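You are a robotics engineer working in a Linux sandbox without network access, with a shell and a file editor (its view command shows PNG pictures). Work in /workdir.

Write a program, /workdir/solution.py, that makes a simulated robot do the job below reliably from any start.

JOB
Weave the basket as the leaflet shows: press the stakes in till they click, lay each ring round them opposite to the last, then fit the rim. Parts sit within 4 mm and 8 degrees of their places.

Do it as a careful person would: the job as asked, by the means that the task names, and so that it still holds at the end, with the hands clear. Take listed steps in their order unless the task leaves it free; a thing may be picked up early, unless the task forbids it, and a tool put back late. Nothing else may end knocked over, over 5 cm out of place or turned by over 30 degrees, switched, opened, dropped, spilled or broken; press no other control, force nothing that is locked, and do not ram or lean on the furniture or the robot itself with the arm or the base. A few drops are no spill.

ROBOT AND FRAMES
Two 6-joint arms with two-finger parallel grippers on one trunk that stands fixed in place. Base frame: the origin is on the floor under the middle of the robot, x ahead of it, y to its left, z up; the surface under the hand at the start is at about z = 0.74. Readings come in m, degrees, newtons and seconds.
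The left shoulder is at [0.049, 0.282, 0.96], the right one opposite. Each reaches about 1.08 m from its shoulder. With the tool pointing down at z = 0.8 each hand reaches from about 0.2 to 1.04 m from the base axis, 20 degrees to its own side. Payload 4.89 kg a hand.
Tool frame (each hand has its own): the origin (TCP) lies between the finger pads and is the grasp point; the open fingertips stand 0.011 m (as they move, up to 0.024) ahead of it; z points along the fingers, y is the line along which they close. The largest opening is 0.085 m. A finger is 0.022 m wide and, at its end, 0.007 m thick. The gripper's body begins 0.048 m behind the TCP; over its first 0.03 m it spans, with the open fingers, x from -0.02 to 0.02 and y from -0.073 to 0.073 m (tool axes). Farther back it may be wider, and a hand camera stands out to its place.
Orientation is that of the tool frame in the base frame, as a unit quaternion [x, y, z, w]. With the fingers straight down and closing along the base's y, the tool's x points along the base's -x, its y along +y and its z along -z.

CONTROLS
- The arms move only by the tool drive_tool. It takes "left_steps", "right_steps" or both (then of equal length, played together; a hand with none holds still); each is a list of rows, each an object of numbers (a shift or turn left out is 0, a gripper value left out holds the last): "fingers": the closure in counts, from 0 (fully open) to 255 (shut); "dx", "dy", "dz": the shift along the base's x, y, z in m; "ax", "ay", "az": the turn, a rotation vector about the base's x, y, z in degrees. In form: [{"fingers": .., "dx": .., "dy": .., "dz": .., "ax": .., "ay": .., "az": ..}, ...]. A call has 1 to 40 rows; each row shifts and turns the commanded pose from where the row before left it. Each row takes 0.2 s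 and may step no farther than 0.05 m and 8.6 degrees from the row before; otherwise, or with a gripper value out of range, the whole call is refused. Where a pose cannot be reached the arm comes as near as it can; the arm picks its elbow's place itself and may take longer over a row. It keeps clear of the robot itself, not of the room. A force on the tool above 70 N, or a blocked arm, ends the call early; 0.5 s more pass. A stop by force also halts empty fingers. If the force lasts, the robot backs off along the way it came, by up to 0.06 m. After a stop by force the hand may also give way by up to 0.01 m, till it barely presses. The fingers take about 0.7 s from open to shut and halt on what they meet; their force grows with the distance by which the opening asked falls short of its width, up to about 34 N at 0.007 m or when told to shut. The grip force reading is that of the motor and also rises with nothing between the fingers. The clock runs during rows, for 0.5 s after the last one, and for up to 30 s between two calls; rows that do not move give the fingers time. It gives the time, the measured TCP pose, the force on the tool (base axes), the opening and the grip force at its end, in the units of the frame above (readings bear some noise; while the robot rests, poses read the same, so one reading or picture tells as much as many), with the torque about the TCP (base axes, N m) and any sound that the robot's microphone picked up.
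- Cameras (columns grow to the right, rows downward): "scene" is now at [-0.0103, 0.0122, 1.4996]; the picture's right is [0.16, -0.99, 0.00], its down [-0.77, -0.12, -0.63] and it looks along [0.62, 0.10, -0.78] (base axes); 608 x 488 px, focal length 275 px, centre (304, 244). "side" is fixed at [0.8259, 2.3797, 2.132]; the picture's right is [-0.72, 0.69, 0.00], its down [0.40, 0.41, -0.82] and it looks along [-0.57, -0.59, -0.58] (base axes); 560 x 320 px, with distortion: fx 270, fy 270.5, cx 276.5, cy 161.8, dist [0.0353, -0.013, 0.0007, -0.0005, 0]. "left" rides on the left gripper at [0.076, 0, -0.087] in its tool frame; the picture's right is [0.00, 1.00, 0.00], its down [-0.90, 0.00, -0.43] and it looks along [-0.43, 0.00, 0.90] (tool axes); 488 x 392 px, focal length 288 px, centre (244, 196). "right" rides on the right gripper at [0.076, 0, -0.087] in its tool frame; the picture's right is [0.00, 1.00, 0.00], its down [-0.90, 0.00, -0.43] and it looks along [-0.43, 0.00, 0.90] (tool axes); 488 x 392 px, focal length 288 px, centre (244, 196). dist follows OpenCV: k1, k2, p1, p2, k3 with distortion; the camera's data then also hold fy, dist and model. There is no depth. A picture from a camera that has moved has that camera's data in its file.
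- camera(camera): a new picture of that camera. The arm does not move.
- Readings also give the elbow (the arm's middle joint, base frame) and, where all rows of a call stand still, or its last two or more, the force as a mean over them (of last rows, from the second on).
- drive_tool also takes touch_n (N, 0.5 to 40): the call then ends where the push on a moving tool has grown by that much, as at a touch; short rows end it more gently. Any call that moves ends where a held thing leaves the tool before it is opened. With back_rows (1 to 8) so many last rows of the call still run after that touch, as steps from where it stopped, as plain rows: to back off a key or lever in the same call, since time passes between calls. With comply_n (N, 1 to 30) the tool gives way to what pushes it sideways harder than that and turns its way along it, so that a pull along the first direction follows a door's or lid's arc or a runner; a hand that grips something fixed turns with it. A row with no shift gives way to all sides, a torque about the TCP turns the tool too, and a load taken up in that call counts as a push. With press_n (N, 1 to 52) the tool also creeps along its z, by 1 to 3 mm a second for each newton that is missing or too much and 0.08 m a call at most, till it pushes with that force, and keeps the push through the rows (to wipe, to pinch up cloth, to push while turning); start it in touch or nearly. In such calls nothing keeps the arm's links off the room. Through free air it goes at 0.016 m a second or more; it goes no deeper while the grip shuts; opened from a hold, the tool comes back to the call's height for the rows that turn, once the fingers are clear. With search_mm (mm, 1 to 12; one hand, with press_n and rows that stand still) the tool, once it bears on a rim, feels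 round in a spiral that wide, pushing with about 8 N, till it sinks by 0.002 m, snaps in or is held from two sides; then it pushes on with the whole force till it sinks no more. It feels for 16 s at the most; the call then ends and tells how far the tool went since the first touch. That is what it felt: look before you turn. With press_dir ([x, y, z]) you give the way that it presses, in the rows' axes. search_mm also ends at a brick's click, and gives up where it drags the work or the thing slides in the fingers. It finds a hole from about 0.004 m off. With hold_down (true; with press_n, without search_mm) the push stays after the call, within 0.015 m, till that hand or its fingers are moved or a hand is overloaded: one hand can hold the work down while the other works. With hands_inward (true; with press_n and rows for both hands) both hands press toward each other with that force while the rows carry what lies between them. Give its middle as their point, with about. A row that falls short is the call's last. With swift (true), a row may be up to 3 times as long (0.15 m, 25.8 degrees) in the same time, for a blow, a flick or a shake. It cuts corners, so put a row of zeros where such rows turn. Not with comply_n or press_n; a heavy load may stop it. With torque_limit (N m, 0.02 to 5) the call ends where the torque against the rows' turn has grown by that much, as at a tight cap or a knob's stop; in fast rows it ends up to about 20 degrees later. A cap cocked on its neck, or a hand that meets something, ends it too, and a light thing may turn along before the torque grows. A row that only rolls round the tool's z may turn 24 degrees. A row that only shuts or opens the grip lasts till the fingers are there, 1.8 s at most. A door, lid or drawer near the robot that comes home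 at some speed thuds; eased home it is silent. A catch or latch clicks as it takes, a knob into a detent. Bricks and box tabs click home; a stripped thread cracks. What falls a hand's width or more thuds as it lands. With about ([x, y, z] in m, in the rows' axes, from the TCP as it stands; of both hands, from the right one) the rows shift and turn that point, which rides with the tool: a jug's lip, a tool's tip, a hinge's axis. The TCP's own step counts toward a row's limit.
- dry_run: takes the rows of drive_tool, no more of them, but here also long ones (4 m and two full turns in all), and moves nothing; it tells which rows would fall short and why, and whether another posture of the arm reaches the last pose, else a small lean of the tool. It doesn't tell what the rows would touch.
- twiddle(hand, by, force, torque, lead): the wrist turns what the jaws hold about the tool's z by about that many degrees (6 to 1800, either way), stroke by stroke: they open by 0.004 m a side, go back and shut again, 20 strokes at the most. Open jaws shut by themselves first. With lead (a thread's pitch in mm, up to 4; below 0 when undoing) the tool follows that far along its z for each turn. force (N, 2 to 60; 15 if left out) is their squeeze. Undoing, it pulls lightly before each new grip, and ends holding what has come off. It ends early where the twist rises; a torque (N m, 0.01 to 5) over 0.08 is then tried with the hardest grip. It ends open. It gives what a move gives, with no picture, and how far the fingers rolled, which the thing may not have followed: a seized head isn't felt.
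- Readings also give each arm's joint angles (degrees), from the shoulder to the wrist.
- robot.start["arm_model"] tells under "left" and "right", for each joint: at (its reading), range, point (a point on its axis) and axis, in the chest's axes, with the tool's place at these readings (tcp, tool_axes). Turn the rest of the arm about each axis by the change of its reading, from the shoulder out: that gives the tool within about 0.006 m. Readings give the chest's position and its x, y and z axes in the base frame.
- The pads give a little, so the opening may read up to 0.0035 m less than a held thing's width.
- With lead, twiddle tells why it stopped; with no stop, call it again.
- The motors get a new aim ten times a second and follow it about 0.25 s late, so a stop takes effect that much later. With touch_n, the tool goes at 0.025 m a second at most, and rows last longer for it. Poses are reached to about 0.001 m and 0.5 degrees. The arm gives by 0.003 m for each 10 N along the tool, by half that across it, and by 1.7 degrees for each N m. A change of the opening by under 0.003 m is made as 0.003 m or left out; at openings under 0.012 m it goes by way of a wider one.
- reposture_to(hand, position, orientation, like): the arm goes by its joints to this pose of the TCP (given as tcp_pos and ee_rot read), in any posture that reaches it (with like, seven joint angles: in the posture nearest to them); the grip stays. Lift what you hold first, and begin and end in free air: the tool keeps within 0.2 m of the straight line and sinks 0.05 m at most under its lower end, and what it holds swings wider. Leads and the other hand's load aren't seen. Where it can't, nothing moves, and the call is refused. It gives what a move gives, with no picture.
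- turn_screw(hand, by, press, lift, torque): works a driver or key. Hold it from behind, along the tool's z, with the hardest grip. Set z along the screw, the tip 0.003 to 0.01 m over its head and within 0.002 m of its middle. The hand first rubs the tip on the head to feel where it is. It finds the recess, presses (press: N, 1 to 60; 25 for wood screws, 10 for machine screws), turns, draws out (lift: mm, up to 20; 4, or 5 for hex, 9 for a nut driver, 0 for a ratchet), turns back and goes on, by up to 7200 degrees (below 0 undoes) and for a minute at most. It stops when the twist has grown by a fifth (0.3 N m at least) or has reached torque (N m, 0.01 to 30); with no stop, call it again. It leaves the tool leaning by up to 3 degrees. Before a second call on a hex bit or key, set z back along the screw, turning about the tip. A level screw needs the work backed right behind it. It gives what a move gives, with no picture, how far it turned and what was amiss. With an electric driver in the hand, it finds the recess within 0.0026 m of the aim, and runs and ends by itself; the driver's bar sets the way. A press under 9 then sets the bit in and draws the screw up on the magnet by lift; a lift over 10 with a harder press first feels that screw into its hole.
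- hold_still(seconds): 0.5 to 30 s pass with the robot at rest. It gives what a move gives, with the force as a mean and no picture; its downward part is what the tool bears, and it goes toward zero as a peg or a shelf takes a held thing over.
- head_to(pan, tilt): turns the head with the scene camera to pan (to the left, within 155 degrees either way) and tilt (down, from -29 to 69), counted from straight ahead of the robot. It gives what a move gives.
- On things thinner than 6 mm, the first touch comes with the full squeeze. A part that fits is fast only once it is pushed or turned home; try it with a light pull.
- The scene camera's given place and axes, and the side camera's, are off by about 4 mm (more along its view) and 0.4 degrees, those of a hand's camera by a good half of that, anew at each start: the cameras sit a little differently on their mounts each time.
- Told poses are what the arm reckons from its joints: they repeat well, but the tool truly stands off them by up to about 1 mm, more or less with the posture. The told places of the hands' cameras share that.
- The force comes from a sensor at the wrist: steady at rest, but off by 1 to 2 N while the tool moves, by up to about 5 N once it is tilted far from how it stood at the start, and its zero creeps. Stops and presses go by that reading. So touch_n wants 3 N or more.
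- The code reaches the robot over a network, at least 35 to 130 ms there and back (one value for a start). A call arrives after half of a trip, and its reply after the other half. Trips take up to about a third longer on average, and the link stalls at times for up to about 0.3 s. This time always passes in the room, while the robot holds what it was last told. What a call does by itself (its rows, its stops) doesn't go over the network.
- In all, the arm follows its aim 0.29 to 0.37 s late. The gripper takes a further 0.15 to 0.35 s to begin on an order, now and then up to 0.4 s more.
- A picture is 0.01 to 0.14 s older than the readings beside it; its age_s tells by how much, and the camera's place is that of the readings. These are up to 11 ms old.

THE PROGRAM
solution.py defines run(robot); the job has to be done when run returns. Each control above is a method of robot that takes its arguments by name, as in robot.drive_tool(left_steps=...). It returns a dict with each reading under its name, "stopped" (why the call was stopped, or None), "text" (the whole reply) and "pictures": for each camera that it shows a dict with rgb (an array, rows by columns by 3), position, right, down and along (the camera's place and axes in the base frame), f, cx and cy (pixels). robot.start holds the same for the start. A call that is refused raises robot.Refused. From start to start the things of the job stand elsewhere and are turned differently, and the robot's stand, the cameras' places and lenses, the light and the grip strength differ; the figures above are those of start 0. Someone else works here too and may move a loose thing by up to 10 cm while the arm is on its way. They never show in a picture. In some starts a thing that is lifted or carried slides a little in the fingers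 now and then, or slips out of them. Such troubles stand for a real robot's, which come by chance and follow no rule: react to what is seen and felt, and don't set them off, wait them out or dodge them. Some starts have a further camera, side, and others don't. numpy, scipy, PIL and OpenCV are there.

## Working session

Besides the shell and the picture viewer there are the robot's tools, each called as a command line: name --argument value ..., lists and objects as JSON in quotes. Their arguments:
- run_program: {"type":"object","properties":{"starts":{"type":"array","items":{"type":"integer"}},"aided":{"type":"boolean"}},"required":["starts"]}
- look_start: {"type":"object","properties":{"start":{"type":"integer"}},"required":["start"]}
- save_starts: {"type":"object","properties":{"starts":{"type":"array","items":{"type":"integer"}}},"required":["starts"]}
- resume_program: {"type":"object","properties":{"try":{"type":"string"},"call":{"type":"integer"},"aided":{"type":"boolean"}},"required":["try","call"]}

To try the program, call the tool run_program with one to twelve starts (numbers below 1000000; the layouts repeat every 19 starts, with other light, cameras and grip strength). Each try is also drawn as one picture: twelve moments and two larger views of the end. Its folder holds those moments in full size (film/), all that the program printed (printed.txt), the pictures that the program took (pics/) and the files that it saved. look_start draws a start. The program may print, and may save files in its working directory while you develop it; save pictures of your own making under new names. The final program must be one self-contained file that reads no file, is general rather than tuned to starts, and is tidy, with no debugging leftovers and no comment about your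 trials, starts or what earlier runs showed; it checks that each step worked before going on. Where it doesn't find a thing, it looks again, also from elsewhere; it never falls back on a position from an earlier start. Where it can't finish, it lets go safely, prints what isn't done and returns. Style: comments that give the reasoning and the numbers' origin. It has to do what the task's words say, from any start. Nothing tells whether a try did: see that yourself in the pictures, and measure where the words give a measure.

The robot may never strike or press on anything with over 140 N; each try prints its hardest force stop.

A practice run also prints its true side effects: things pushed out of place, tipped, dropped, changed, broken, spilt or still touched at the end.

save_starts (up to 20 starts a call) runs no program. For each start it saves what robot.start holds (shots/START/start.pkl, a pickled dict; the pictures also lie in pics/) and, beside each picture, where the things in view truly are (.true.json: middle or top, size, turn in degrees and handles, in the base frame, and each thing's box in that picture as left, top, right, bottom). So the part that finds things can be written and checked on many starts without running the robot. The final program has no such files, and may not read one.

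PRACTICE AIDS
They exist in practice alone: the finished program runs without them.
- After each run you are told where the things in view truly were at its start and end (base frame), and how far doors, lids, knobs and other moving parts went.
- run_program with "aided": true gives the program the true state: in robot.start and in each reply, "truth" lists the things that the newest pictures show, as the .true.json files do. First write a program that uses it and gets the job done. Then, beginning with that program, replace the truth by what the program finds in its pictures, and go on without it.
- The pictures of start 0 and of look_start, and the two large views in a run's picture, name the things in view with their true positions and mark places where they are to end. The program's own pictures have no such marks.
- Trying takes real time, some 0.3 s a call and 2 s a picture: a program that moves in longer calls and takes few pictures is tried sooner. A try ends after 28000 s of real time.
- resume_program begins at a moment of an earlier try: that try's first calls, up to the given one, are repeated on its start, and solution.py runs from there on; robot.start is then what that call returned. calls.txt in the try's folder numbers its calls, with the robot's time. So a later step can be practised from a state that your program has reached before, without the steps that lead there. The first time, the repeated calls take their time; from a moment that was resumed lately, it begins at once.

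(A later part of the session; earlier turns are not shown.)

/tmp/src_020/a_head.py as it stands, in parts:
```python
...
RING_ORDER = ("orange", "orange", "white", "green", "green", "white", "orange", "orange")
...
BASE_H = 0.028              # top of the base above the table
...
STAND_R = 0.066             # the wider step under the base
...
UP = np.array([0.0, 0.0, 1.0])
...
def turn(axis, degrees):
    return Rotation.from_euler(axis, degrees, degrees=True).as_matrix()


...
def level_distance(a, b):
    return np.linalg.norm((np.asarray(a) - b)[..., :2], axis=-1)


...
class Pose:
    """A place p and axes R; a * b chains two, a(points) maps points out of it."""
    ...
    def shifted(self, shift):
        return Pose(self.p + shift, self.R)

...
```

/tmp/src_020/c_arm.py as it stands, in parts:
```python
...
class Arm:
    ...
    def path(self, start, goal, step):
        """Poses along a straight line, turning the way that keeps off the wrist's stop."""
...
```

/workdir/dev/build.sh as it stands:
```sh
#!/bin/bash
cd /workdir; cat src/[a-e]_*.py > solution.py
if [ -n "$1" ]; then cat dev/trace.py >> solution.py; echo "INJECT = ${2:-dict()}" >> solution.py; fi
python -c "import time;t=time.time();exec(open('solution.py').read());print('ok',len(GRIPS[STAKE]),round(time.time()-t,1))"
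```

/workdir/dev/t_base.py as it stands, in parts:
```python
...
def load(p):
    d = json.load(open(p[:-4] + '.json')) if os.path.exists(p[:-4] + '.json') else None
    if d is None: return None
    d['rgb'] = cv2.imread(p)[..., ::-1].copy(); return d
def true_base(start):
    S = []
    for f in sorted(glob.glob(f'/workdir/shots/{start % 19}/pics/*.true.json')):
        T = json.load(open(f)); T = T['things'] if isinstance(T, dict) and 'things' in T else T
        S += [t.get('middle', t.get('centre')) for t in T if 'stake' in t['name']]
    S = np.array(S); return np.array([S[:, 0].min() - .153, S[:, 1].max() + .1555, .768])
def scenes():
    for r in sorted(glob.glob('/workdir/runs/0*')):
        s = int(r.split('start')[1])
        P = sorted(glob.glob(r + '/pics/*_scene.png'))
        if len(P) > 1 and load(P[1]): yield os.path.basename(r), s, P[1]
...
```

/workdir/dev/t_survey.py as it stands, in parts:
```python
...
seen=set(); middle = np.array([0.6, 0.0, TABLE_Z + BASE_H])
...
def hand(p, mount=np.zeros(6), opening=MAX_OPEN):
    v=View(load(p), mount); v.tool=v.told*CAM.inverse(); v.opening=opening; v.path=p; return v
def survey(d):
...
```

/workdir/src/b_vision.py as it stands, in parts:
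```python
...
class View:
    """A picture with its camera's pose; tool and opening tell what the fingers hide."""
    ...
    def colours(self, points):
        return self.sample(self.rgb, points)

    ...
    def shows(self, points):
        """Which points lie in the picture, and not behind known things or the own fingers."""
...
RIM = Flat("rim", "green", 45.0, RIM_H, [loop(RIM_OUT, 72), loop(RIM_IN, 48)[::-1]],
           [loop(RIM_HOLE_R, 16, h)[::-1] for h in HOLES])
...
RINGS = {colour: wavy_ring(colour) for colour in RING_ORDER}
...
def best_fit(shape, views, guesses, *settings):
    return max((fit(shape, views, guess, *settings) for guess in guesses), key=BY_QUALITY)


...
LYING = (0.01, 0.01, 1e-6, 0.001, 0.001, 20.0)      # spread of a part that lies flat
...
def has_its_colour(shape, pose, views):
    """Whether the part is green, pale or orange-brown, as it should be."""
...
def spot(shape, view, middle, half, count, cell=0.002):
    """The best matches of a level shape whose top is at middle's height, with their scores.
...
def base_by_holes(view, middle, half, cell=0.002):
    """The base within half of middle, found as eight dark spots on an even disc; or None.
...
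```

View /workdir/v/sheet.png

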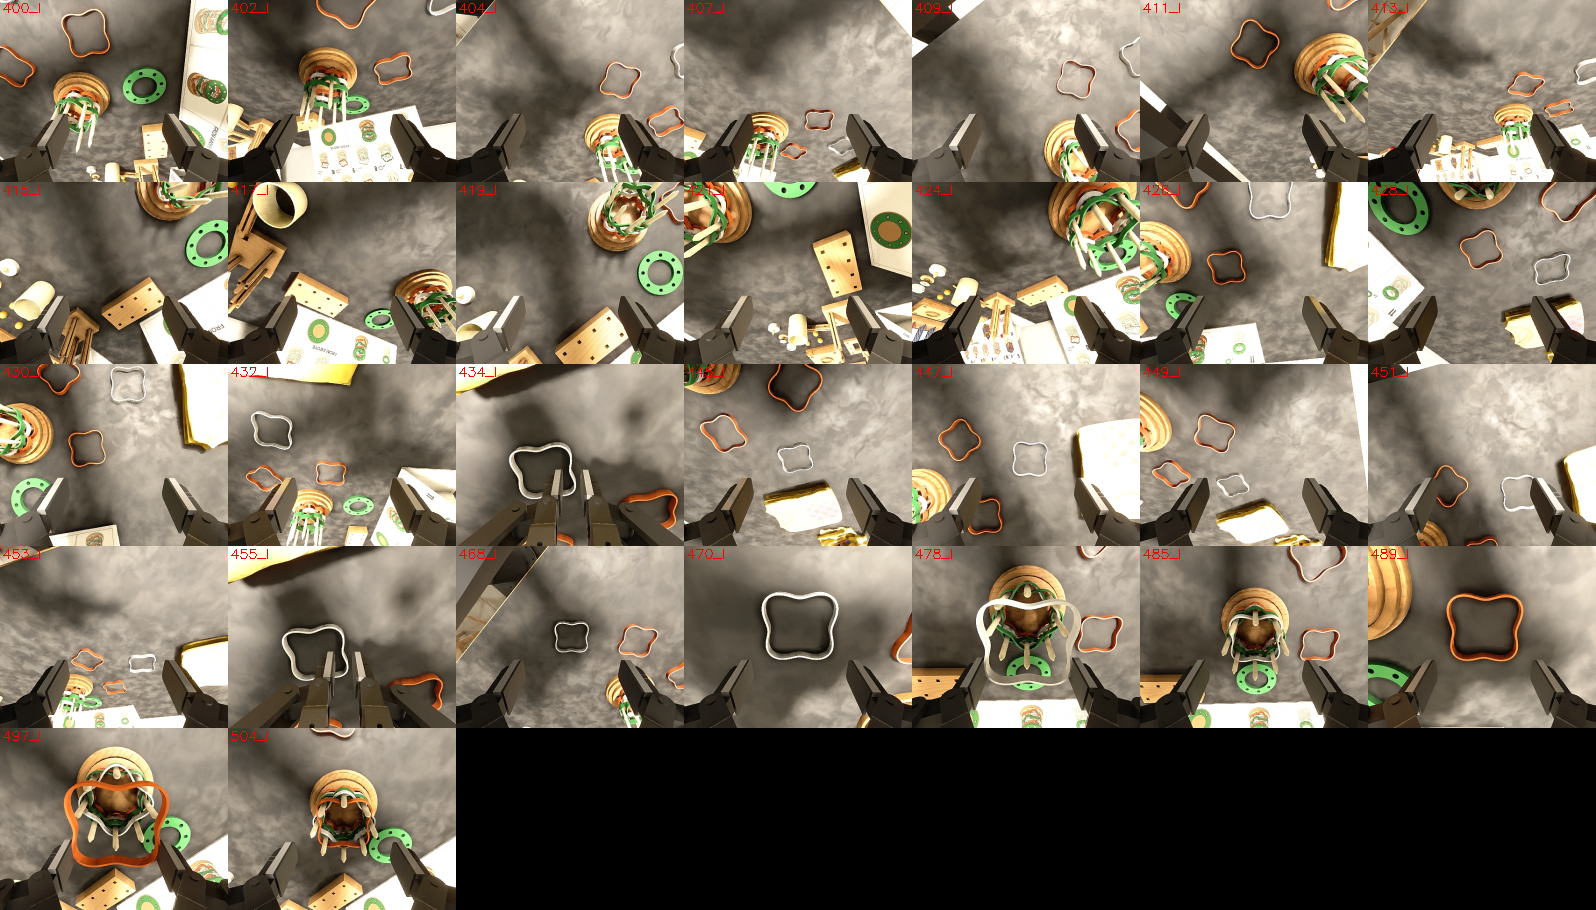

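```bash
cd /workdir && dev/build.sh && cat > dev/t_rings.py <<'E'
from t_survey import *
import t_base, pickle
todo=[RINGS[c] for c in RING_ORDER]+[RIM]
def get():
    if os.path.exists('/tmp/surv.pkl'): return pickle.load(open('/tmp/surv.pkl','rb'))
    S={}
    for name, s, p in list(scenes())[::-1]:
        if s in S or name<'010': continue
        d=os.path.dirname(p)
        if s==40:
            P=sorted(glob.glob(d+'/*_left.png')); Q=sorted(glob.glob(d+'/*_right.png')); sc=View(load(p))
            sc.camera=sc.camera.shifted(true_base(s)-base_by_holes(sc,middle,.45).p)
            S[s]=(Pose(true_base(s)),[sc,hand(P[14],np.array([-1.855e-3,-1.282e-3,-0.338e-3,0.118,0.014,-0.053])),hand(Q[7],np.array([2.2e-3,.36e-3,1.3e-3,.03,-.056,-.033]))]); continue
        o=survey(d); S[s]=(o['right']['base'],[o['scene'],o['left']['wide'],o['right']['wide']])
    pickle.dump(S,open('/tmp/surv.pkl','wb')); return S
if __name__=='__main__':
  for s,(base,views) in get().items():
    mid=base.p-BASE_H*UP; out=[]
    for shape in dict.fromkeys(todo):
        M=sorted([(sc,pose,i) for i,v in enumerate(views) for pose,sc in spot(shape,v,mid+shape.height*UP,.45,6) if level_distance(pose.p,mid)>STAND_R],key=lambda m:-m[0]); K=[]
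        for m in M:
            if all(level_distance(m[1].p,k[1].p)>.015 for k in K): K.append(m)
        n=todo.count(shape); K+=[(0,None,9)]*5
        out.append(f'{shape.name[:3]} {K[n-1][0]:.2f}/{K[n][0]:.2f}')
    print(s,*out,sep='  ')
E
cd dev && python t_rings.py; python - <<'E'
from t_rings import *
m=np.array([-1.855e-3,-1.282e-3,-0.338e-3,0.118,0.014,-0.053]); sh=RINGS['white']
V=get()[40][1][:2]+[hand(f'/workdir/runs/020_start40/pics/{n}_left.png',m,o) for n,o in ((426,.085),(428,.085),(430,.085),(432,.085),(434,.017),(445,.085),(447,.085),(455,.017))]
for v in V:
    p,q=best_fit(sh,[v],[Pose([.531,.37,.75],turn('z',a)) for a in range(0,90,10)],LYING)
    ins=p(sh.inside); seen=v.colours(ins)[v.shows(ins)]; seen = seen[seen.max(1) <= max(210, np.percentile(seen.max(1), 33))]
    print(getattr(v,'path','')[-12:],p.p,round(p.yaw),round(q,2),has_its_colour(sh,p,[v]),np.median(seen/(seen.mean(1,keepdims=True)+5),0),[(x.p[:2],round(float(s),2)) for x,s in spot(sh,v,p.p,.25,5)[:2]])
E
```

```text
ok 753 0.6
43  ora 0.75/0.00  whi 0.68/0.16  gre 0.78/0.15  rim 0.60/0.33
42  ora 0.77/0.00  whi 0.76/0.18  gre 0.76/0.15  rim 0.60/0.32
41  ora 0.76/0.00  whi 0.68/0.20  gre 0.76/0.18  rim 0.54/0.33
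40  ora 0.66/0.00  whi 0.73/0.13  gre 0.80/0.12  rim 0.60/0.26
39  ora 0.81/0.00  whi 0.75/0.19  gre 0.80/0.15  rim 0.64/0.31
38  ora 0.76/0.00  whi 0.62/0.16  gre 0.79/0.12  rim 0.55/0.31
32  ora 0.75/0.00  whi 0.72/0.15  gre 0.79/0.13  rim 0.54/0.28
27  ora 0.72/0.00  whi 0.67/0.20  gre 0.78/0.13  rim 0.64/0.32
25  ora 0.78/0.00  whi 0.68/0.16  gre 0.75/0.13  rim 0.51/0.32
23  ora 0.79/0.00  whi 0.56/0.15  gre 0.79/0.11  rim 0.54/0.31
22  ora 0.70/0.00  whi 0.67/0.18  gre 0.75/0.15  rim 0.58/0.30
20  ora 0.57/0.13  whi 0.66/0.15  gre 0.79/0.11  rim 0.54/0.35
33  ora 0.77/0.00  whi 0.68/0.14  gre 0.77/0.13  rim 0.53/0.34
30  ora 0.83/0.00  whi 0.77/0.16  gre 0.77/0.15  rim 0.63/0.30
26  ora 0.77/0.00  whi 0.63/0.14  gre 0.81/0.12  rim 0.51/0.36
24  ora 0.77/0.00  whi 0.65/0.19  gre 0.78/0.13  rim 0.59/0.33
21  ora 0.78/0.00  whi 0.76/0.16  gre 0.78/0.00  rim 0.74/0.32
19  ora 0.77/0.00  whi 0.72/0.19  gre 0.78/0.12  rim 0.65/0.33
35  ora 0.78/0.00  whi 0.67/0.18  gre 0.76/0.17  rim 0.56/0.29
31  ora 0.55/0.00  whi 0.72/0.17  gre 0.79/0.19  rim 0.63/0.28
29  ora 0.73/0.00  whi 0.70/0.18  gre 0.80/0.12  rim 0.53/0.35
28  ora 0.78/0.00  whi 0.69/0.17  gre 0.79/0.00  rim 0.58/0.28
18  ora 0.74/0.00  whi 0.71/0.16  gre 0.80/0.14  rim 0.57/0.31
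17  ora 0.80/0.00  whi 0.75/0.20  gre 0.82/0.12  rim 0.66/0.34
9  ora 0.78/0.00  whi 0.71/0.16  gre 0.79/0.12  rim 0.70/0.34
16  ora 0.78/0.00  whi 0.68/0.18  gre 0.78/0.17  rim 0.56/0.31
15  ora 0.77/0.00  whi 0.69/0.21  gre 0.76/0.12  rim 0.56/0.32
12  ora 0.78/0.00  whi 0.73/0.20  gre 0.80/0.12  rim 0.63/0.30
11  ora 0.83/0.00  whi 0.75/0.14  gre 0.79/0.17  rim 0.55/0.30
10  ora 0.69/0.00  whi 0.76/0.21  gre 0.79/0.13  rim 0.64/0.31
6  ora 0.77/0.00  whi 0.68/0.15  gre 0.73/0.12  rim 0.63/0.34
4  ora 0.63/0.09  whi 0.42/0.16  gre 0.80/0.16  rim 0.72/0.27
3  ora 0.80/0.00  whi 0.67/0.20  gre 0.78/0.13  rim 0.52/0.37
2  ora 0.75/0.00  whi 0.65/0.14  gre 0.77/0.00  rim 0.56/0.29
8  ora 0.73/0.00  whi 0.68/0.19  gre 0.79/0.15  rim 0.55/0.34
7  ora 0.74/0.00  whi 0.67/0.16  gre 0.77/0.14  rim 0.53/0.32
14  ora 0.78/0.00  whi 0.68/0.13  gre 0.78/0.00  rim 0.58/0.34
13  ora 0.75/0.00  whi 0.69/0.14  gre 0.81/0.14  rim 0.58/0.34
5  ora 0.76/0.00  whi 0.58/0.14  gre 0.79/0.09  rim 0.53/0.34
1  ora 0.82/0.00  whi 0.74/0.16  gre 0.81/0.10  rim 0.62/0.33
 [0.532 0.373 0.75 ] 39 0.97 True [0.966 0.964 0.949] [(array([0.532, 0.373]), 0.8), (array([0.661, 0.386]), 0.74)]
044_left.png [0.531 0.37  0.75 ] 37 0.93 True [0.958 0.985 0.991] [(array([0.66 , 0.383]), 0.41), (array([0.531, 0.37 ]), 0.3)]
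426_left.png [0.531 0.37  0.75 ] 37 0.92 True [0.975 0.98  0.981] [(array([0.531, 0.37 ]), 0.22), (array([0.642, 0.269]), 0.05)]
428_left.png [0.531 0.37  0.75 ] 38 0.88 True [0.955 0.966 0.95 ] [(array([0.531, 0.37 ]), 0.51), (array([0.732, 0.132]), 0.06)]
430_left.png [0.531 0.37  0.75 ] 37 0.88 True [0.963 0.98  0.978] [(array([0.531, 0.37 ]), 0.28), (array([0.668, 0.254]), 0.08)]
432_left.png [0.532 0.37  0.75 ] 38 0.98 True [0.954 0.977 0.983] [(array([0.532, 0.37 ]), 0.79), (array([0.459, 0.362]), 0.09)]
434_left.png [0.531 0.37  0.75 ] 37 0.97 True [0.982 0.985 0.954] [(array([0.531, 0.37 ]), 0.59), (array([0.463, 0.398]), 0.07)]
445_left.png [0.536 0.372 0.75 ] 29 0.51 True [0.967 0.972 0.964] [(array([0.54 , 0.374]), 0.47), (array([0.741, 0.614]), 0.07)]
447_left.png [0.537 0.373 0.75 ] 41 0.45 True [0.955 0.971 0.989] [(array([0.54 , 0.374]), 0.38), (array([0.486, 0.233]), 0.08)]
455_left.png [0.532 0.37  0.75 ] 19 0.35 True [0.965 0.936 0.827] [(array([0.54 , 0.374]), 0.59), (array([0.53 , 0.344]), 0.09)]
```

```bash
cd /workdir && dev/build.sh && awk 'length>100' solution.py; rm -rf /tmp/src_021; cp -r src /tmp/src_021
```

```text
ok 753 0.6
```

run_program --starts '[40,44,45,46,47,48]'

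```text
start 40: the program ran to its end; ended at 686 s after 349 calls; force stops 0; side effects: none; picture: runs/021_start40/film.png
truly, at the start (base frame, m): orange wavy ring middle [0.482, 0.222, 0.745], turned -101.0 degrees; orange wavy ring middle [0.54, -0.148, 0.745], turned -45.0 degrees; white wavy ring middle [0.66, 0.383, 0.745], turned -83.0 degrees; green wavy ring middle [0.66, -0.022, 0.745], turned -52.0 degrees; green wavy ring middle [0.474, 0.01, 0.745], turned -79.0 degrees; white wavy ring middle [0.531, 0.37, 0.745], turned -52.0 degrees; orange wavy ring middle [0.66, -0.147, 0.745], turned -97.0 degrees; orange wavy ring middle [0.66, 0.257, 0.745], turned -45.0 degrees; basket rim middle [0.757, 0.119, 0.744], turned -83.0 degrees; rolled paper stake middle [0.758, -0.038, 0.802], turned 90.0 degrees; rolled paper stake middle [0.758, -0.078, 0.802], turned 90.0 degrees; rolled paper stake middle [0.758, -0.118, 0.802], turned 90.0 degrees; rolled paper stake middle [0.758, -0.158, 0.801], turned 90.0 degrees; rolled paper stake middle [0.802, -0.038, 0.802], turned 90.0 degrees; rolled paper stake middle [0.802, -0.077, 0.802], turned 90.0 degrees; rolled paper stake middle [0.802, -0.117, 0.802], turned 90.0 degrees
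truly, at the end (base frame, m): orange wavy ring middle [0.604, 0.117, 0.842], turned -137.0 degrees; orange wavy ring middle [0.605, 0.118, 0.773], turned -2.0 degrees; white wavy ring middle [0.605, 0.117, 0.822], turned -46.0 degrees; green wavy ring middle [0.606, 0.117, 0.803], turned -47.0 degrees; green wavy ring middle [0.605, 0.117, 0.813], turned -91.0 degrees; white wavy ring middle [0.606, 0.116, 0.793], turned -91.0 degrees; orange wavy ring middle [0.605, 0.117, 0.783], turned -137.0 degrees; orange wavy ring middle [0.604, 0.118, 0.832], turned -91.0 degrees; basket rim middle [0.605, 0.118, 0.851], turned -47.0 degrees; rolled paper stake middle [0.578, 0.146, 0.812], turned 51.0 degrees; rolled paper stake middle [0.606, 0.157, 0.812], turned 73.0 degrees; rolled paper stake middle [0.576, 0.09, 0.812], turned -167.0 degrees; rolled paper stake middle [0.604, 0.077, 0.812], turned 118.0 degrees; rolled paper stake middle [0.565, 0.118, 0.812], turned 163.0 degrees; rolled paper stake middle [0.634, 0.145, 0.812], turned 164.0 degrees; rolled paper stake middle [0.645, 0.116, 0.812], turned 164.0 degrees
Done: eight stakes clicked in; eight rings and the rim seen in their places.

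start 44: the program ran to its end; ended at 688 s after 359 calls; force stops 0; side effects: none; picture: runs/021_start44/film.png
truly, at the start (base frame, m): orange wavy ring middle [0.625, 0.152, 0.745], turned -97.0 degrees; orange wavy ring middle [0.624, -0.248, 0.745], turned -51.0 degrees; white wavy ring middle [0.782, 0.292, 0.745], turned -87.0 degrees; green wavy ring middle [0.764, -0.118, 0.745], turned -169.0 degrees; green wavy ring middle [0.567, -0.089, 0.745], turned -120.0 degrees; white wavy ring middle [0.603, 0.281, 0.745], turned -26.0 degrees; orange wavy ring middle [0.757, -0.256, 0.745], turned -93.0 degrees; orange wavy ring middle [0.802, 0.155, 0.745], turned -70.0 degrees; basket rim middle [0.847, 0.016, 0.744], turned -81.0 degrees; rolled paper stake middle [0.858, -0.137, 0.802], turned 90.0 degrees; rolled paper stake middle [0.858, -0.177, 0.802], turned 90.0 degrees; rolled paper stake middle [0.858, -0.217, 0.802], turned 90.0 degrees; rolled paper stake middle [0.858, -0.257, 0.801], turned 90.0 degrees; rolled paper stake middle [0.902, -0.137, 0.802], turned 90.0 degrees; rolled paper stake middle [0.902, -0.177, 0.802], turned 90.0 degrees; rolled paper stake middle [0.902, -0.217, 0.802], turned 90.0 degrees
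truly, at the end (base frame, m): orange wavy ring middle [0.705, 0.019, 0.773], turned -89.0 degrees; orange wavy ring middle [0.705, 0.018, 0.783], turned -44.0 degrees; white wavy ring middle [0.705, 0.017, 0.822], turned -45.0 degrees; green wavy ring middle [0.706, 0.018, 0.813], turned -180.0 degrees; green wavy ring middle [0.706, 0.017, 0.803], turned -45.0 degrees; white wavy ring middle [0.704, 0.018, 0.793], turned -90.0 degrees; orange wavy ring middle [0.705, 0.018, 0.832], turned -90.0 degrees; orange wavy ring middle [0.705, 0.019, 0.842], turned -45.0 degrees; basket rim middle [0.705, 0.018, 0.851], turned -45.0 degrees; rolled paper stake middle [0.676, 0.046, 0.812], turned 135.0 degrees; rolled paper stake middle [0.705, 0.058, 0.812], turned 149.0 degrees; rolled paper stake middle [0.676, -0.01, 0.812], turned -165.0 degrees; rolled paper stake middle [0.705, -0.022, 0.812], turned 120.0 degrees; rolled paper stake middle [0.665, 0.018, 0.812], turned 166.0 degrees; rolled paper stake middle [0.733, 0.046, 0.812], turned 29.0 degrees; rolled paper stake middle [0.745, 0.018, 0.812], turned -151.0 degrees
The stake slipped from the fingers.
Done: eight stakes clicked in; eight rings and the rim seen in their places.

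start 45: the program ran to its end; ended at 640 s after 324 calls; force stops 0; side effects: none; picture: runs/021_start45/film.png
truly, at the start (base frame, m): orange wavy ring middle [0.609, 0.124, 0.745], turned -119.0 degrees; orange wavy ring middle [0.69, -0.247, 0.745], turned -45.0 degrees; white wavy ring middle [0.814, 0.286, 0.745], turned -78.0 degrees; green wavy ring middle [0.81, -0.122, 0.745], turned -52.0 degrees; green wavy ring middle [0.681, -0.109, 0.745], turned -95.0 degrees; white wavy ring middle [0.655, 0.271, 0.745], turned -40.0 degrees; orange wavy ring middle [0.81, -0.247, 0.745], turned -97.0 degrees; orange wavy ring middle [0.832, 0.158, 0.745], turned -58.0 degrees; basket rim middle [0.91, 0.014, 0.744], turned -89.0 degrees; rolled paper stake middle [0.908, -0.177, 0.802], turned 90.0 degrees; rolled paper stake middle [0.908, -0.217, 0.802], turned 90.0 degrees; rolled paper stake middle [0.908, -0.257, 0.801], turned 90.0 degrees; rolled paper stake middle [0.952, -0.177, 0.802], turned 90.0 degrees; rolled paper stake middle [0.952, -0.217, 0.802], turned 90.0 degrees; rolled paper stake middle [0.952, -0.257, 0.801], turned 90.0 degrees; coin cell middle [0.67, -0.427, 0.756], turned -90.0 degrees
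truly, at the end (base frame, m): orange wavy ring middle [0.756, 0.018, 0.773], turned -89.0 degrees; orange wavy ring middle [0.756, 0.018, 0.783], turned -46.0 degrees; white wavy ring middle [0.755, 0.018, 0.822], turned -46.0 degrees; green wavy ring middle [0.755, 0.017, 0.813], turned -1.0 degrees; green wavy ring middle [0.756, 0.017, 0.803], turned -46.0 degrees; white wavy ring middle [0.756, 0.016, 0.793], turned -91.0 degrees; orange wavy ring middle [0.755, 0.018, 0.832], turned -90.0 degrees; orange wavy ring middle [0.754, 0.017, 0.842], turned -46.0 degrees; basket rim middle [0.755, 0.018, 0.851], turned -135.0 degrees; rolled paper stake middle [0.727, 0.046, 0.812], turned 134.0 degrees; rolled paper stake middle [0.756, 0.057, 0.812], turned 149.0 degrees; rolled paper stake middle [0.727, -0.011, 0.812], turned -165.0 degrees; rolled paper stake middle [0.755, -0.023, 0.812], turned 120.0 degrees; rolled paper stake middle [0.715, 0.018, 0.812], turned 165.0 degrees; rolled paper stake middle [0.784, 0.045, 0.812], turned -31.0 degrees; rolled paper stake middle [0.795, 0.017, 0.812], turned -166.0 degrees
Done: eight stakes clicked in; eight rings and the rim seen in their places.

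start 46: the program ran to its end; ended at 666 s after 348 calls; force stops 0; side effects: none; picture: runs/021_start46/film.png
truly, at the start (base frame, m): orange wavy ring middle [0.47, 0.259, 0.745], turned -139.0 degrees; orange wavy ring middle [0.484, -0.099, 0.745], turned -83.0 degrees; white wavy ring middle [0.735, 0.441, 0.745], turned -91.0 degrees; green wavy ring middle [0.71, 0.028, 0.745], turned -52.0 degrees; green wavy ring middle [0.492, 0.064, 0.745], turned -95.0 degrees; white wavy ring middle [0.535, 0.41, 0.745], turned -40.0 degrees; orange wavy ring middle [0.681, -0.102, 0.745], turned -102.0 degrees; orange wavy ring middle [0.751, 0.314, 0.745], turned 15.0 degrees; basket rim middle [0.806, 0.161, 0.744], turned -178.0 degrees; rolled paper stake middle [0.808, 0.012, 0.802], turned 90.0 degrees; rolled paper stake middle [0.808, -0.028, 0.802], turned 90.0 degrees; rolled paper stake middle [0.808, -0.068, 0.802], turned 90.0 degrees; rolled paper stake middle [0.808, -0.108, 0.801], turned 90.0 degrees; rolled paper stake middle [0.852, 0.012, 0.802], turned 90.0 degrees; rolled paper stake middle [0.852, -0.027, 0.802], turned 90.0 degrees; rolled paper stake middle [0.852, -0.067, 0.802], turned 90.0 degrees
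truly, at the end (base frame, m): orange wavy ring middle [0.656, 0.168, 0.832], turned -180.0 degrees; orange wavy ring middle [0.656, 0.167, 0.773], turned -89.0 degrees; white wavy ring middle [0.656, 0.167, 0.822], turned -45.0 degrees; green wavy ring middle [0.657, 0.167, 0.803], turned -44.0 degrees; green wavy ring middle [0.655, 0.167, 0.813], turned -90.0 degrees; white wavy ring middle [0.657, 0.167, 0.793], turned -89.0 degrees; orange wavy ring middle [0.657, 0.168, 0.783], turned -44.0 degrees; orange wavy ring middle [0.655, 0.167, 0.842], turned 45.0 degrees; basket rim middle [0.655, 0.167, 0.851], turned -180.0 degrees; rolled paper stake middle [0.627, 0.196, 0.812], turned 120.0 degrees; rolled paper stake middle [0.655, 0.208, 0.812], turned 135.0 degrees; rolled paper stake middle [0.627, 0.14, 0.812], turned 90.0 degrees; rolled paper stake middle [0.655, 0.128, 0.812], turned 120.0 degrees; rolled paper stake middle [0.615, 0.168, 0.812], turned 90.0 degrees; rolled paper stake middle [0.684, 0.196, 0.812], turned 31.0 degrees; rolled paper stake middle [0.695, 0.168, 0.812], turned 135.0 degrees
Done: eight stakes clicked in; eight rings and the rim seen in their places.

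start 47: the program ran to its end; ended at 627 s after 328 calls; force stops 0; side effects: none; picture: runs/021_start47/film.png
truly, at the start (base frame, m): orange wavy ring middle [0.469, 0.056, 0.745], turned -122.0 degrees; orange wavy ring middle [0.424, -0.246, 0.745], turned -15.0 degrees; white wavy ring middle [0.722, 0.283, 0.745], turned -96.0 degrees; green wavy ring middle [0.647, -0.122, 0.745], turned -51.0 degrees; green wavy ring middle [0.472, -0.101, 0.745], turned -127.0 degrees; white wavy ring middle [0.469, 0.233, 0.745], turned -55.0 degrees; orange wavy ring middle [0.669, -0.249, 0.745], turned -84.0 degrees; orange wavy ring middle [0.674, 0.154, 0.745], turned -81.0 degrees; basket rim middle [0.76, 0.017, 0.744], turned -80.0 degrees; rolled paper stake middle [0.758, -0.138, 0.802], turned 90.0 degrees; rolled paper stake middle [0.758, -0.178, 0.802], turned 90.0 degrees; rolled paper stake middle [0.758, -0.218, 0.802], turned 90.0 degrees; rolled paper stake middle [0.758, -0.258, 0.801], turned 90.0 degrees; rolled paper stake middle [0.802, -0.138, 0.802], turned 90.0 degrees; rolled paper stake middle [0.802, -0.177, 0.802], turned 90.0 degrees; rolled paper stake middle [0.802, -0.217, 0.802], turned 90.0 degrees
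truly, at the end (base frame, m): orange wavy ring middle [0.605, 0.019, 0.783], turned -44.0 degrees; orange wavy ring middle [0.606, 0.019, 0.773], turned 0.0 degrees; white wavy ring middle [0.605, 0.016, 0.822], turned -134.0 degrees; green wavy ring middle [0.605, 0.017, 0.813], turned -89.0 degrees; green wavy ring middle [0.606, 0.017, 0.803], turned -135.0 degrees; white wavy ring middle [0.605, 0.016, 0.793], turned -90.0 degrees; orange wavy ring middle [0.604, 0.017, 0.832], turned 1.0 degrees; orange wavy ring middle [0.606, 0.018, 0.842], turned -44.0 degrees; basket rim middle [0.605, 0.018, 0.851], turned -89.0 degrees; rolled paper stake middle [0.577, 0.045, 0.812], turned 136.0 degrees; rolled paper stake middle [0.605, 0.057, 0.812], turned 151.0 degrees; rolled paper stake middle [0.578, -0.011, 0.812], turned -165.0 degrees; rolled paper stake middle [0.606, -0.023, 0.812], turned 121.0 degrees; rolled paper stake middle [0.565, 0.017, 0.812], turned 166.0 degrees; rolled paper stake middle [0.633, 0.046, 0.812], turned 61.0 degrees; rolled paper stake middle [0.645, 0.018, 0.812], turned -165.0 degrees
Done: eight stakes clicked in; eight rings and the rim seen in their places.

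start 48: the program ran to its end; ended at 648 s after 338 calls; force stops 0; side effects: none; picture: runs/021_start48/film.png
truly, at the start (base frame, m): orange wavy ring middle [0.437, 0.119, 0.745], turned -87.0 degrees; orange wavy ring middle [0.504, -0.256, 0.745], turned -49.0 degrees; white wavy ring middle [0.697, 0.283, 0.745], turned -82.0 degrees; green wavy ring middle [0.66, -0.122, 0.745], turned -52.0 degrees; green wavy ring middle [0.417, -0.02, 0.745], turned -99.0 degrees; white wavy ring middle [0.56, 0.285, 0.745], turned -69.0 degrees; orange wavy ring middle [0.66, -0.249, 0.745], turned -92.0 degrees; orange wavy ring middle [0.751, 0.152, 0.745], turned -103.0 degrees; basket rim middle [0.76, 0.018, 0.744], turned -80.0 degrees; rolled paper stake middle [0.758, -0.137, 0.802], turned 90.0 degrees; rolled paper stake middle [0.758, -0.177, 0.802], turned 90.0 degrees; rolled paper stake middle [0.758, -0.217, 0.802], turned 90.0 degrees; rolled paper stake middle [0.758, -0.257, 0.801], turned 90.0 degrees; rolled paper stake middle [0.802, -0.137, 0.802], turned 90.0 degrees; rolled paper stake middle [0.802, -0.177, 0.802], turned 90.0 degrees; rolled paper stake middle [0.802, -0.217, 0.802], turned 90.0 degrees
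truly, at the end (base frame, m): orange wavy ring middle [0.606, 0.019, 0.773], turned -87.0 degrees; orange wavy ring middle [0.605, 0.018, 0.832], turned -89.0 degrees; white wavy ring middle [0.604, 0.018, 0.822], turned -44.0 degrees; green wavy ring middle [0.606, 0.019, 0.803], turned -44.0 degrees; green wavy ring middle [0.606, 0.018, 0.813], turned -89.0 degrees; white wavy ring middle [0.604, 0.017, 0.793], turned -88.0 degrees; orange wavy ring middle [0.606, 0.019, 0.783], turned -133.0 degrees; orange wavy ring middle [0.606, 0.018, 0.842], turned 136.0 degrees; basket rim middle [0.604, 0.018, 0.851], turned -44.0 degrees; rolled paper stake middle [0.576, 0.046, 0.812], turned 136.0 degrees; rolled paper stake middle [0.604, 0.058, 0.812], turned 151.0 degrees; rolled paper stake middle [0.577, -0.011, 0.812], turned -164.0 degrees; rolled paper stake middle [0.605, -0.022, 0.812], turned 121.0 degrees; rolled paper stake middle [0.565, 0.017, 0.812], turned 166.0 degrees; rolled paper stake middle [0.632, 0.047, 0.812], turned -30.0 degrees; rolled paper stake middle [0.645, 0.019, 0.812], turned -164.0 degrees
Done: eight stakes clicked in; eight rings and the rim seen in their places.
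```

```bash
cd /workdir && cat > dev/pattern.sh <<'E'
#!/bin/bash
# numbers of drives between pictures
for r in /workdir/runs/$1*; do echo -n "$(basename $r): "; awk '{c=substr($4,1,1); if(c=="c"){printf "%d ",n; n=0} else if(c=="h") printf "HEAD "; else n++}' $r/calls.txt; echo; done; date
E
chmod +x dev/pattern.sh; dev/pattern.sh 021
```

```text
021_start40: 2 1 1 1 1 1 1 2 2 1 1 1 1 1 2 1 8 16 16 13 7 1 1 1 16 13 14 16 6 7 6 2 5 6 3 7 6 2 7 6 2 7 6 2 2 1 1 1 1 7 6 2 7 6 2 7 6 2 8 6 
021_start44: 2 1 1 1 1 1 1 2 2 1 1 1 1 1 2 1 8 14 13 12 1 1 1 16 14 14 1 1 1 8 13 15 9 7 6 2 7 6 3 7 6 2 7 6 2 7 6 2 7 6 3 7 6 3 7 6 2 7 6 
021_start45: 2 1 1 1 1 1 1 2 2 1 1 1 1 1 2 1 8 16 13 14 13 13 14 16 6 7 6 2 7 6 3 7 6 2 7 6 3 7 6 3 7 6 3 7 6 3 7 6 2 7 6 
021_start46: 2 1 1 1 1 1 1 2 2 1 1 1 1 1 2 1 9 14 14 9 1 1 1 16 16 16 16 13 8 7 6 2 3 2 7 6 2 7 6 2 7 6 2 7 6 2 5 6 2 7 6 2 7 5 2 7 6 
021_start47: 2 1 1 1 1 1 1 2 2 1 1 1 1 1 2 1 6 16 13 16 16 16 16 13 7 7 6 2 7 6 3 7 6 2 7 6 2 7 6 2 7 6 3 7 6 3 7 6 2 7 6 
021_start48: 2 1 1 1 1 1 1 2 2 1 1 1 1 1 2 1 8 13 13 6 1 1 1 16 16 13 16 13 9 7 6 2 7 6 3 7 6 2 7 6 2 7 6 2 7 6 3 7 6 2 7 6 2 7 6 
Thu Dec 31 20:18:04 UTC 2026
```

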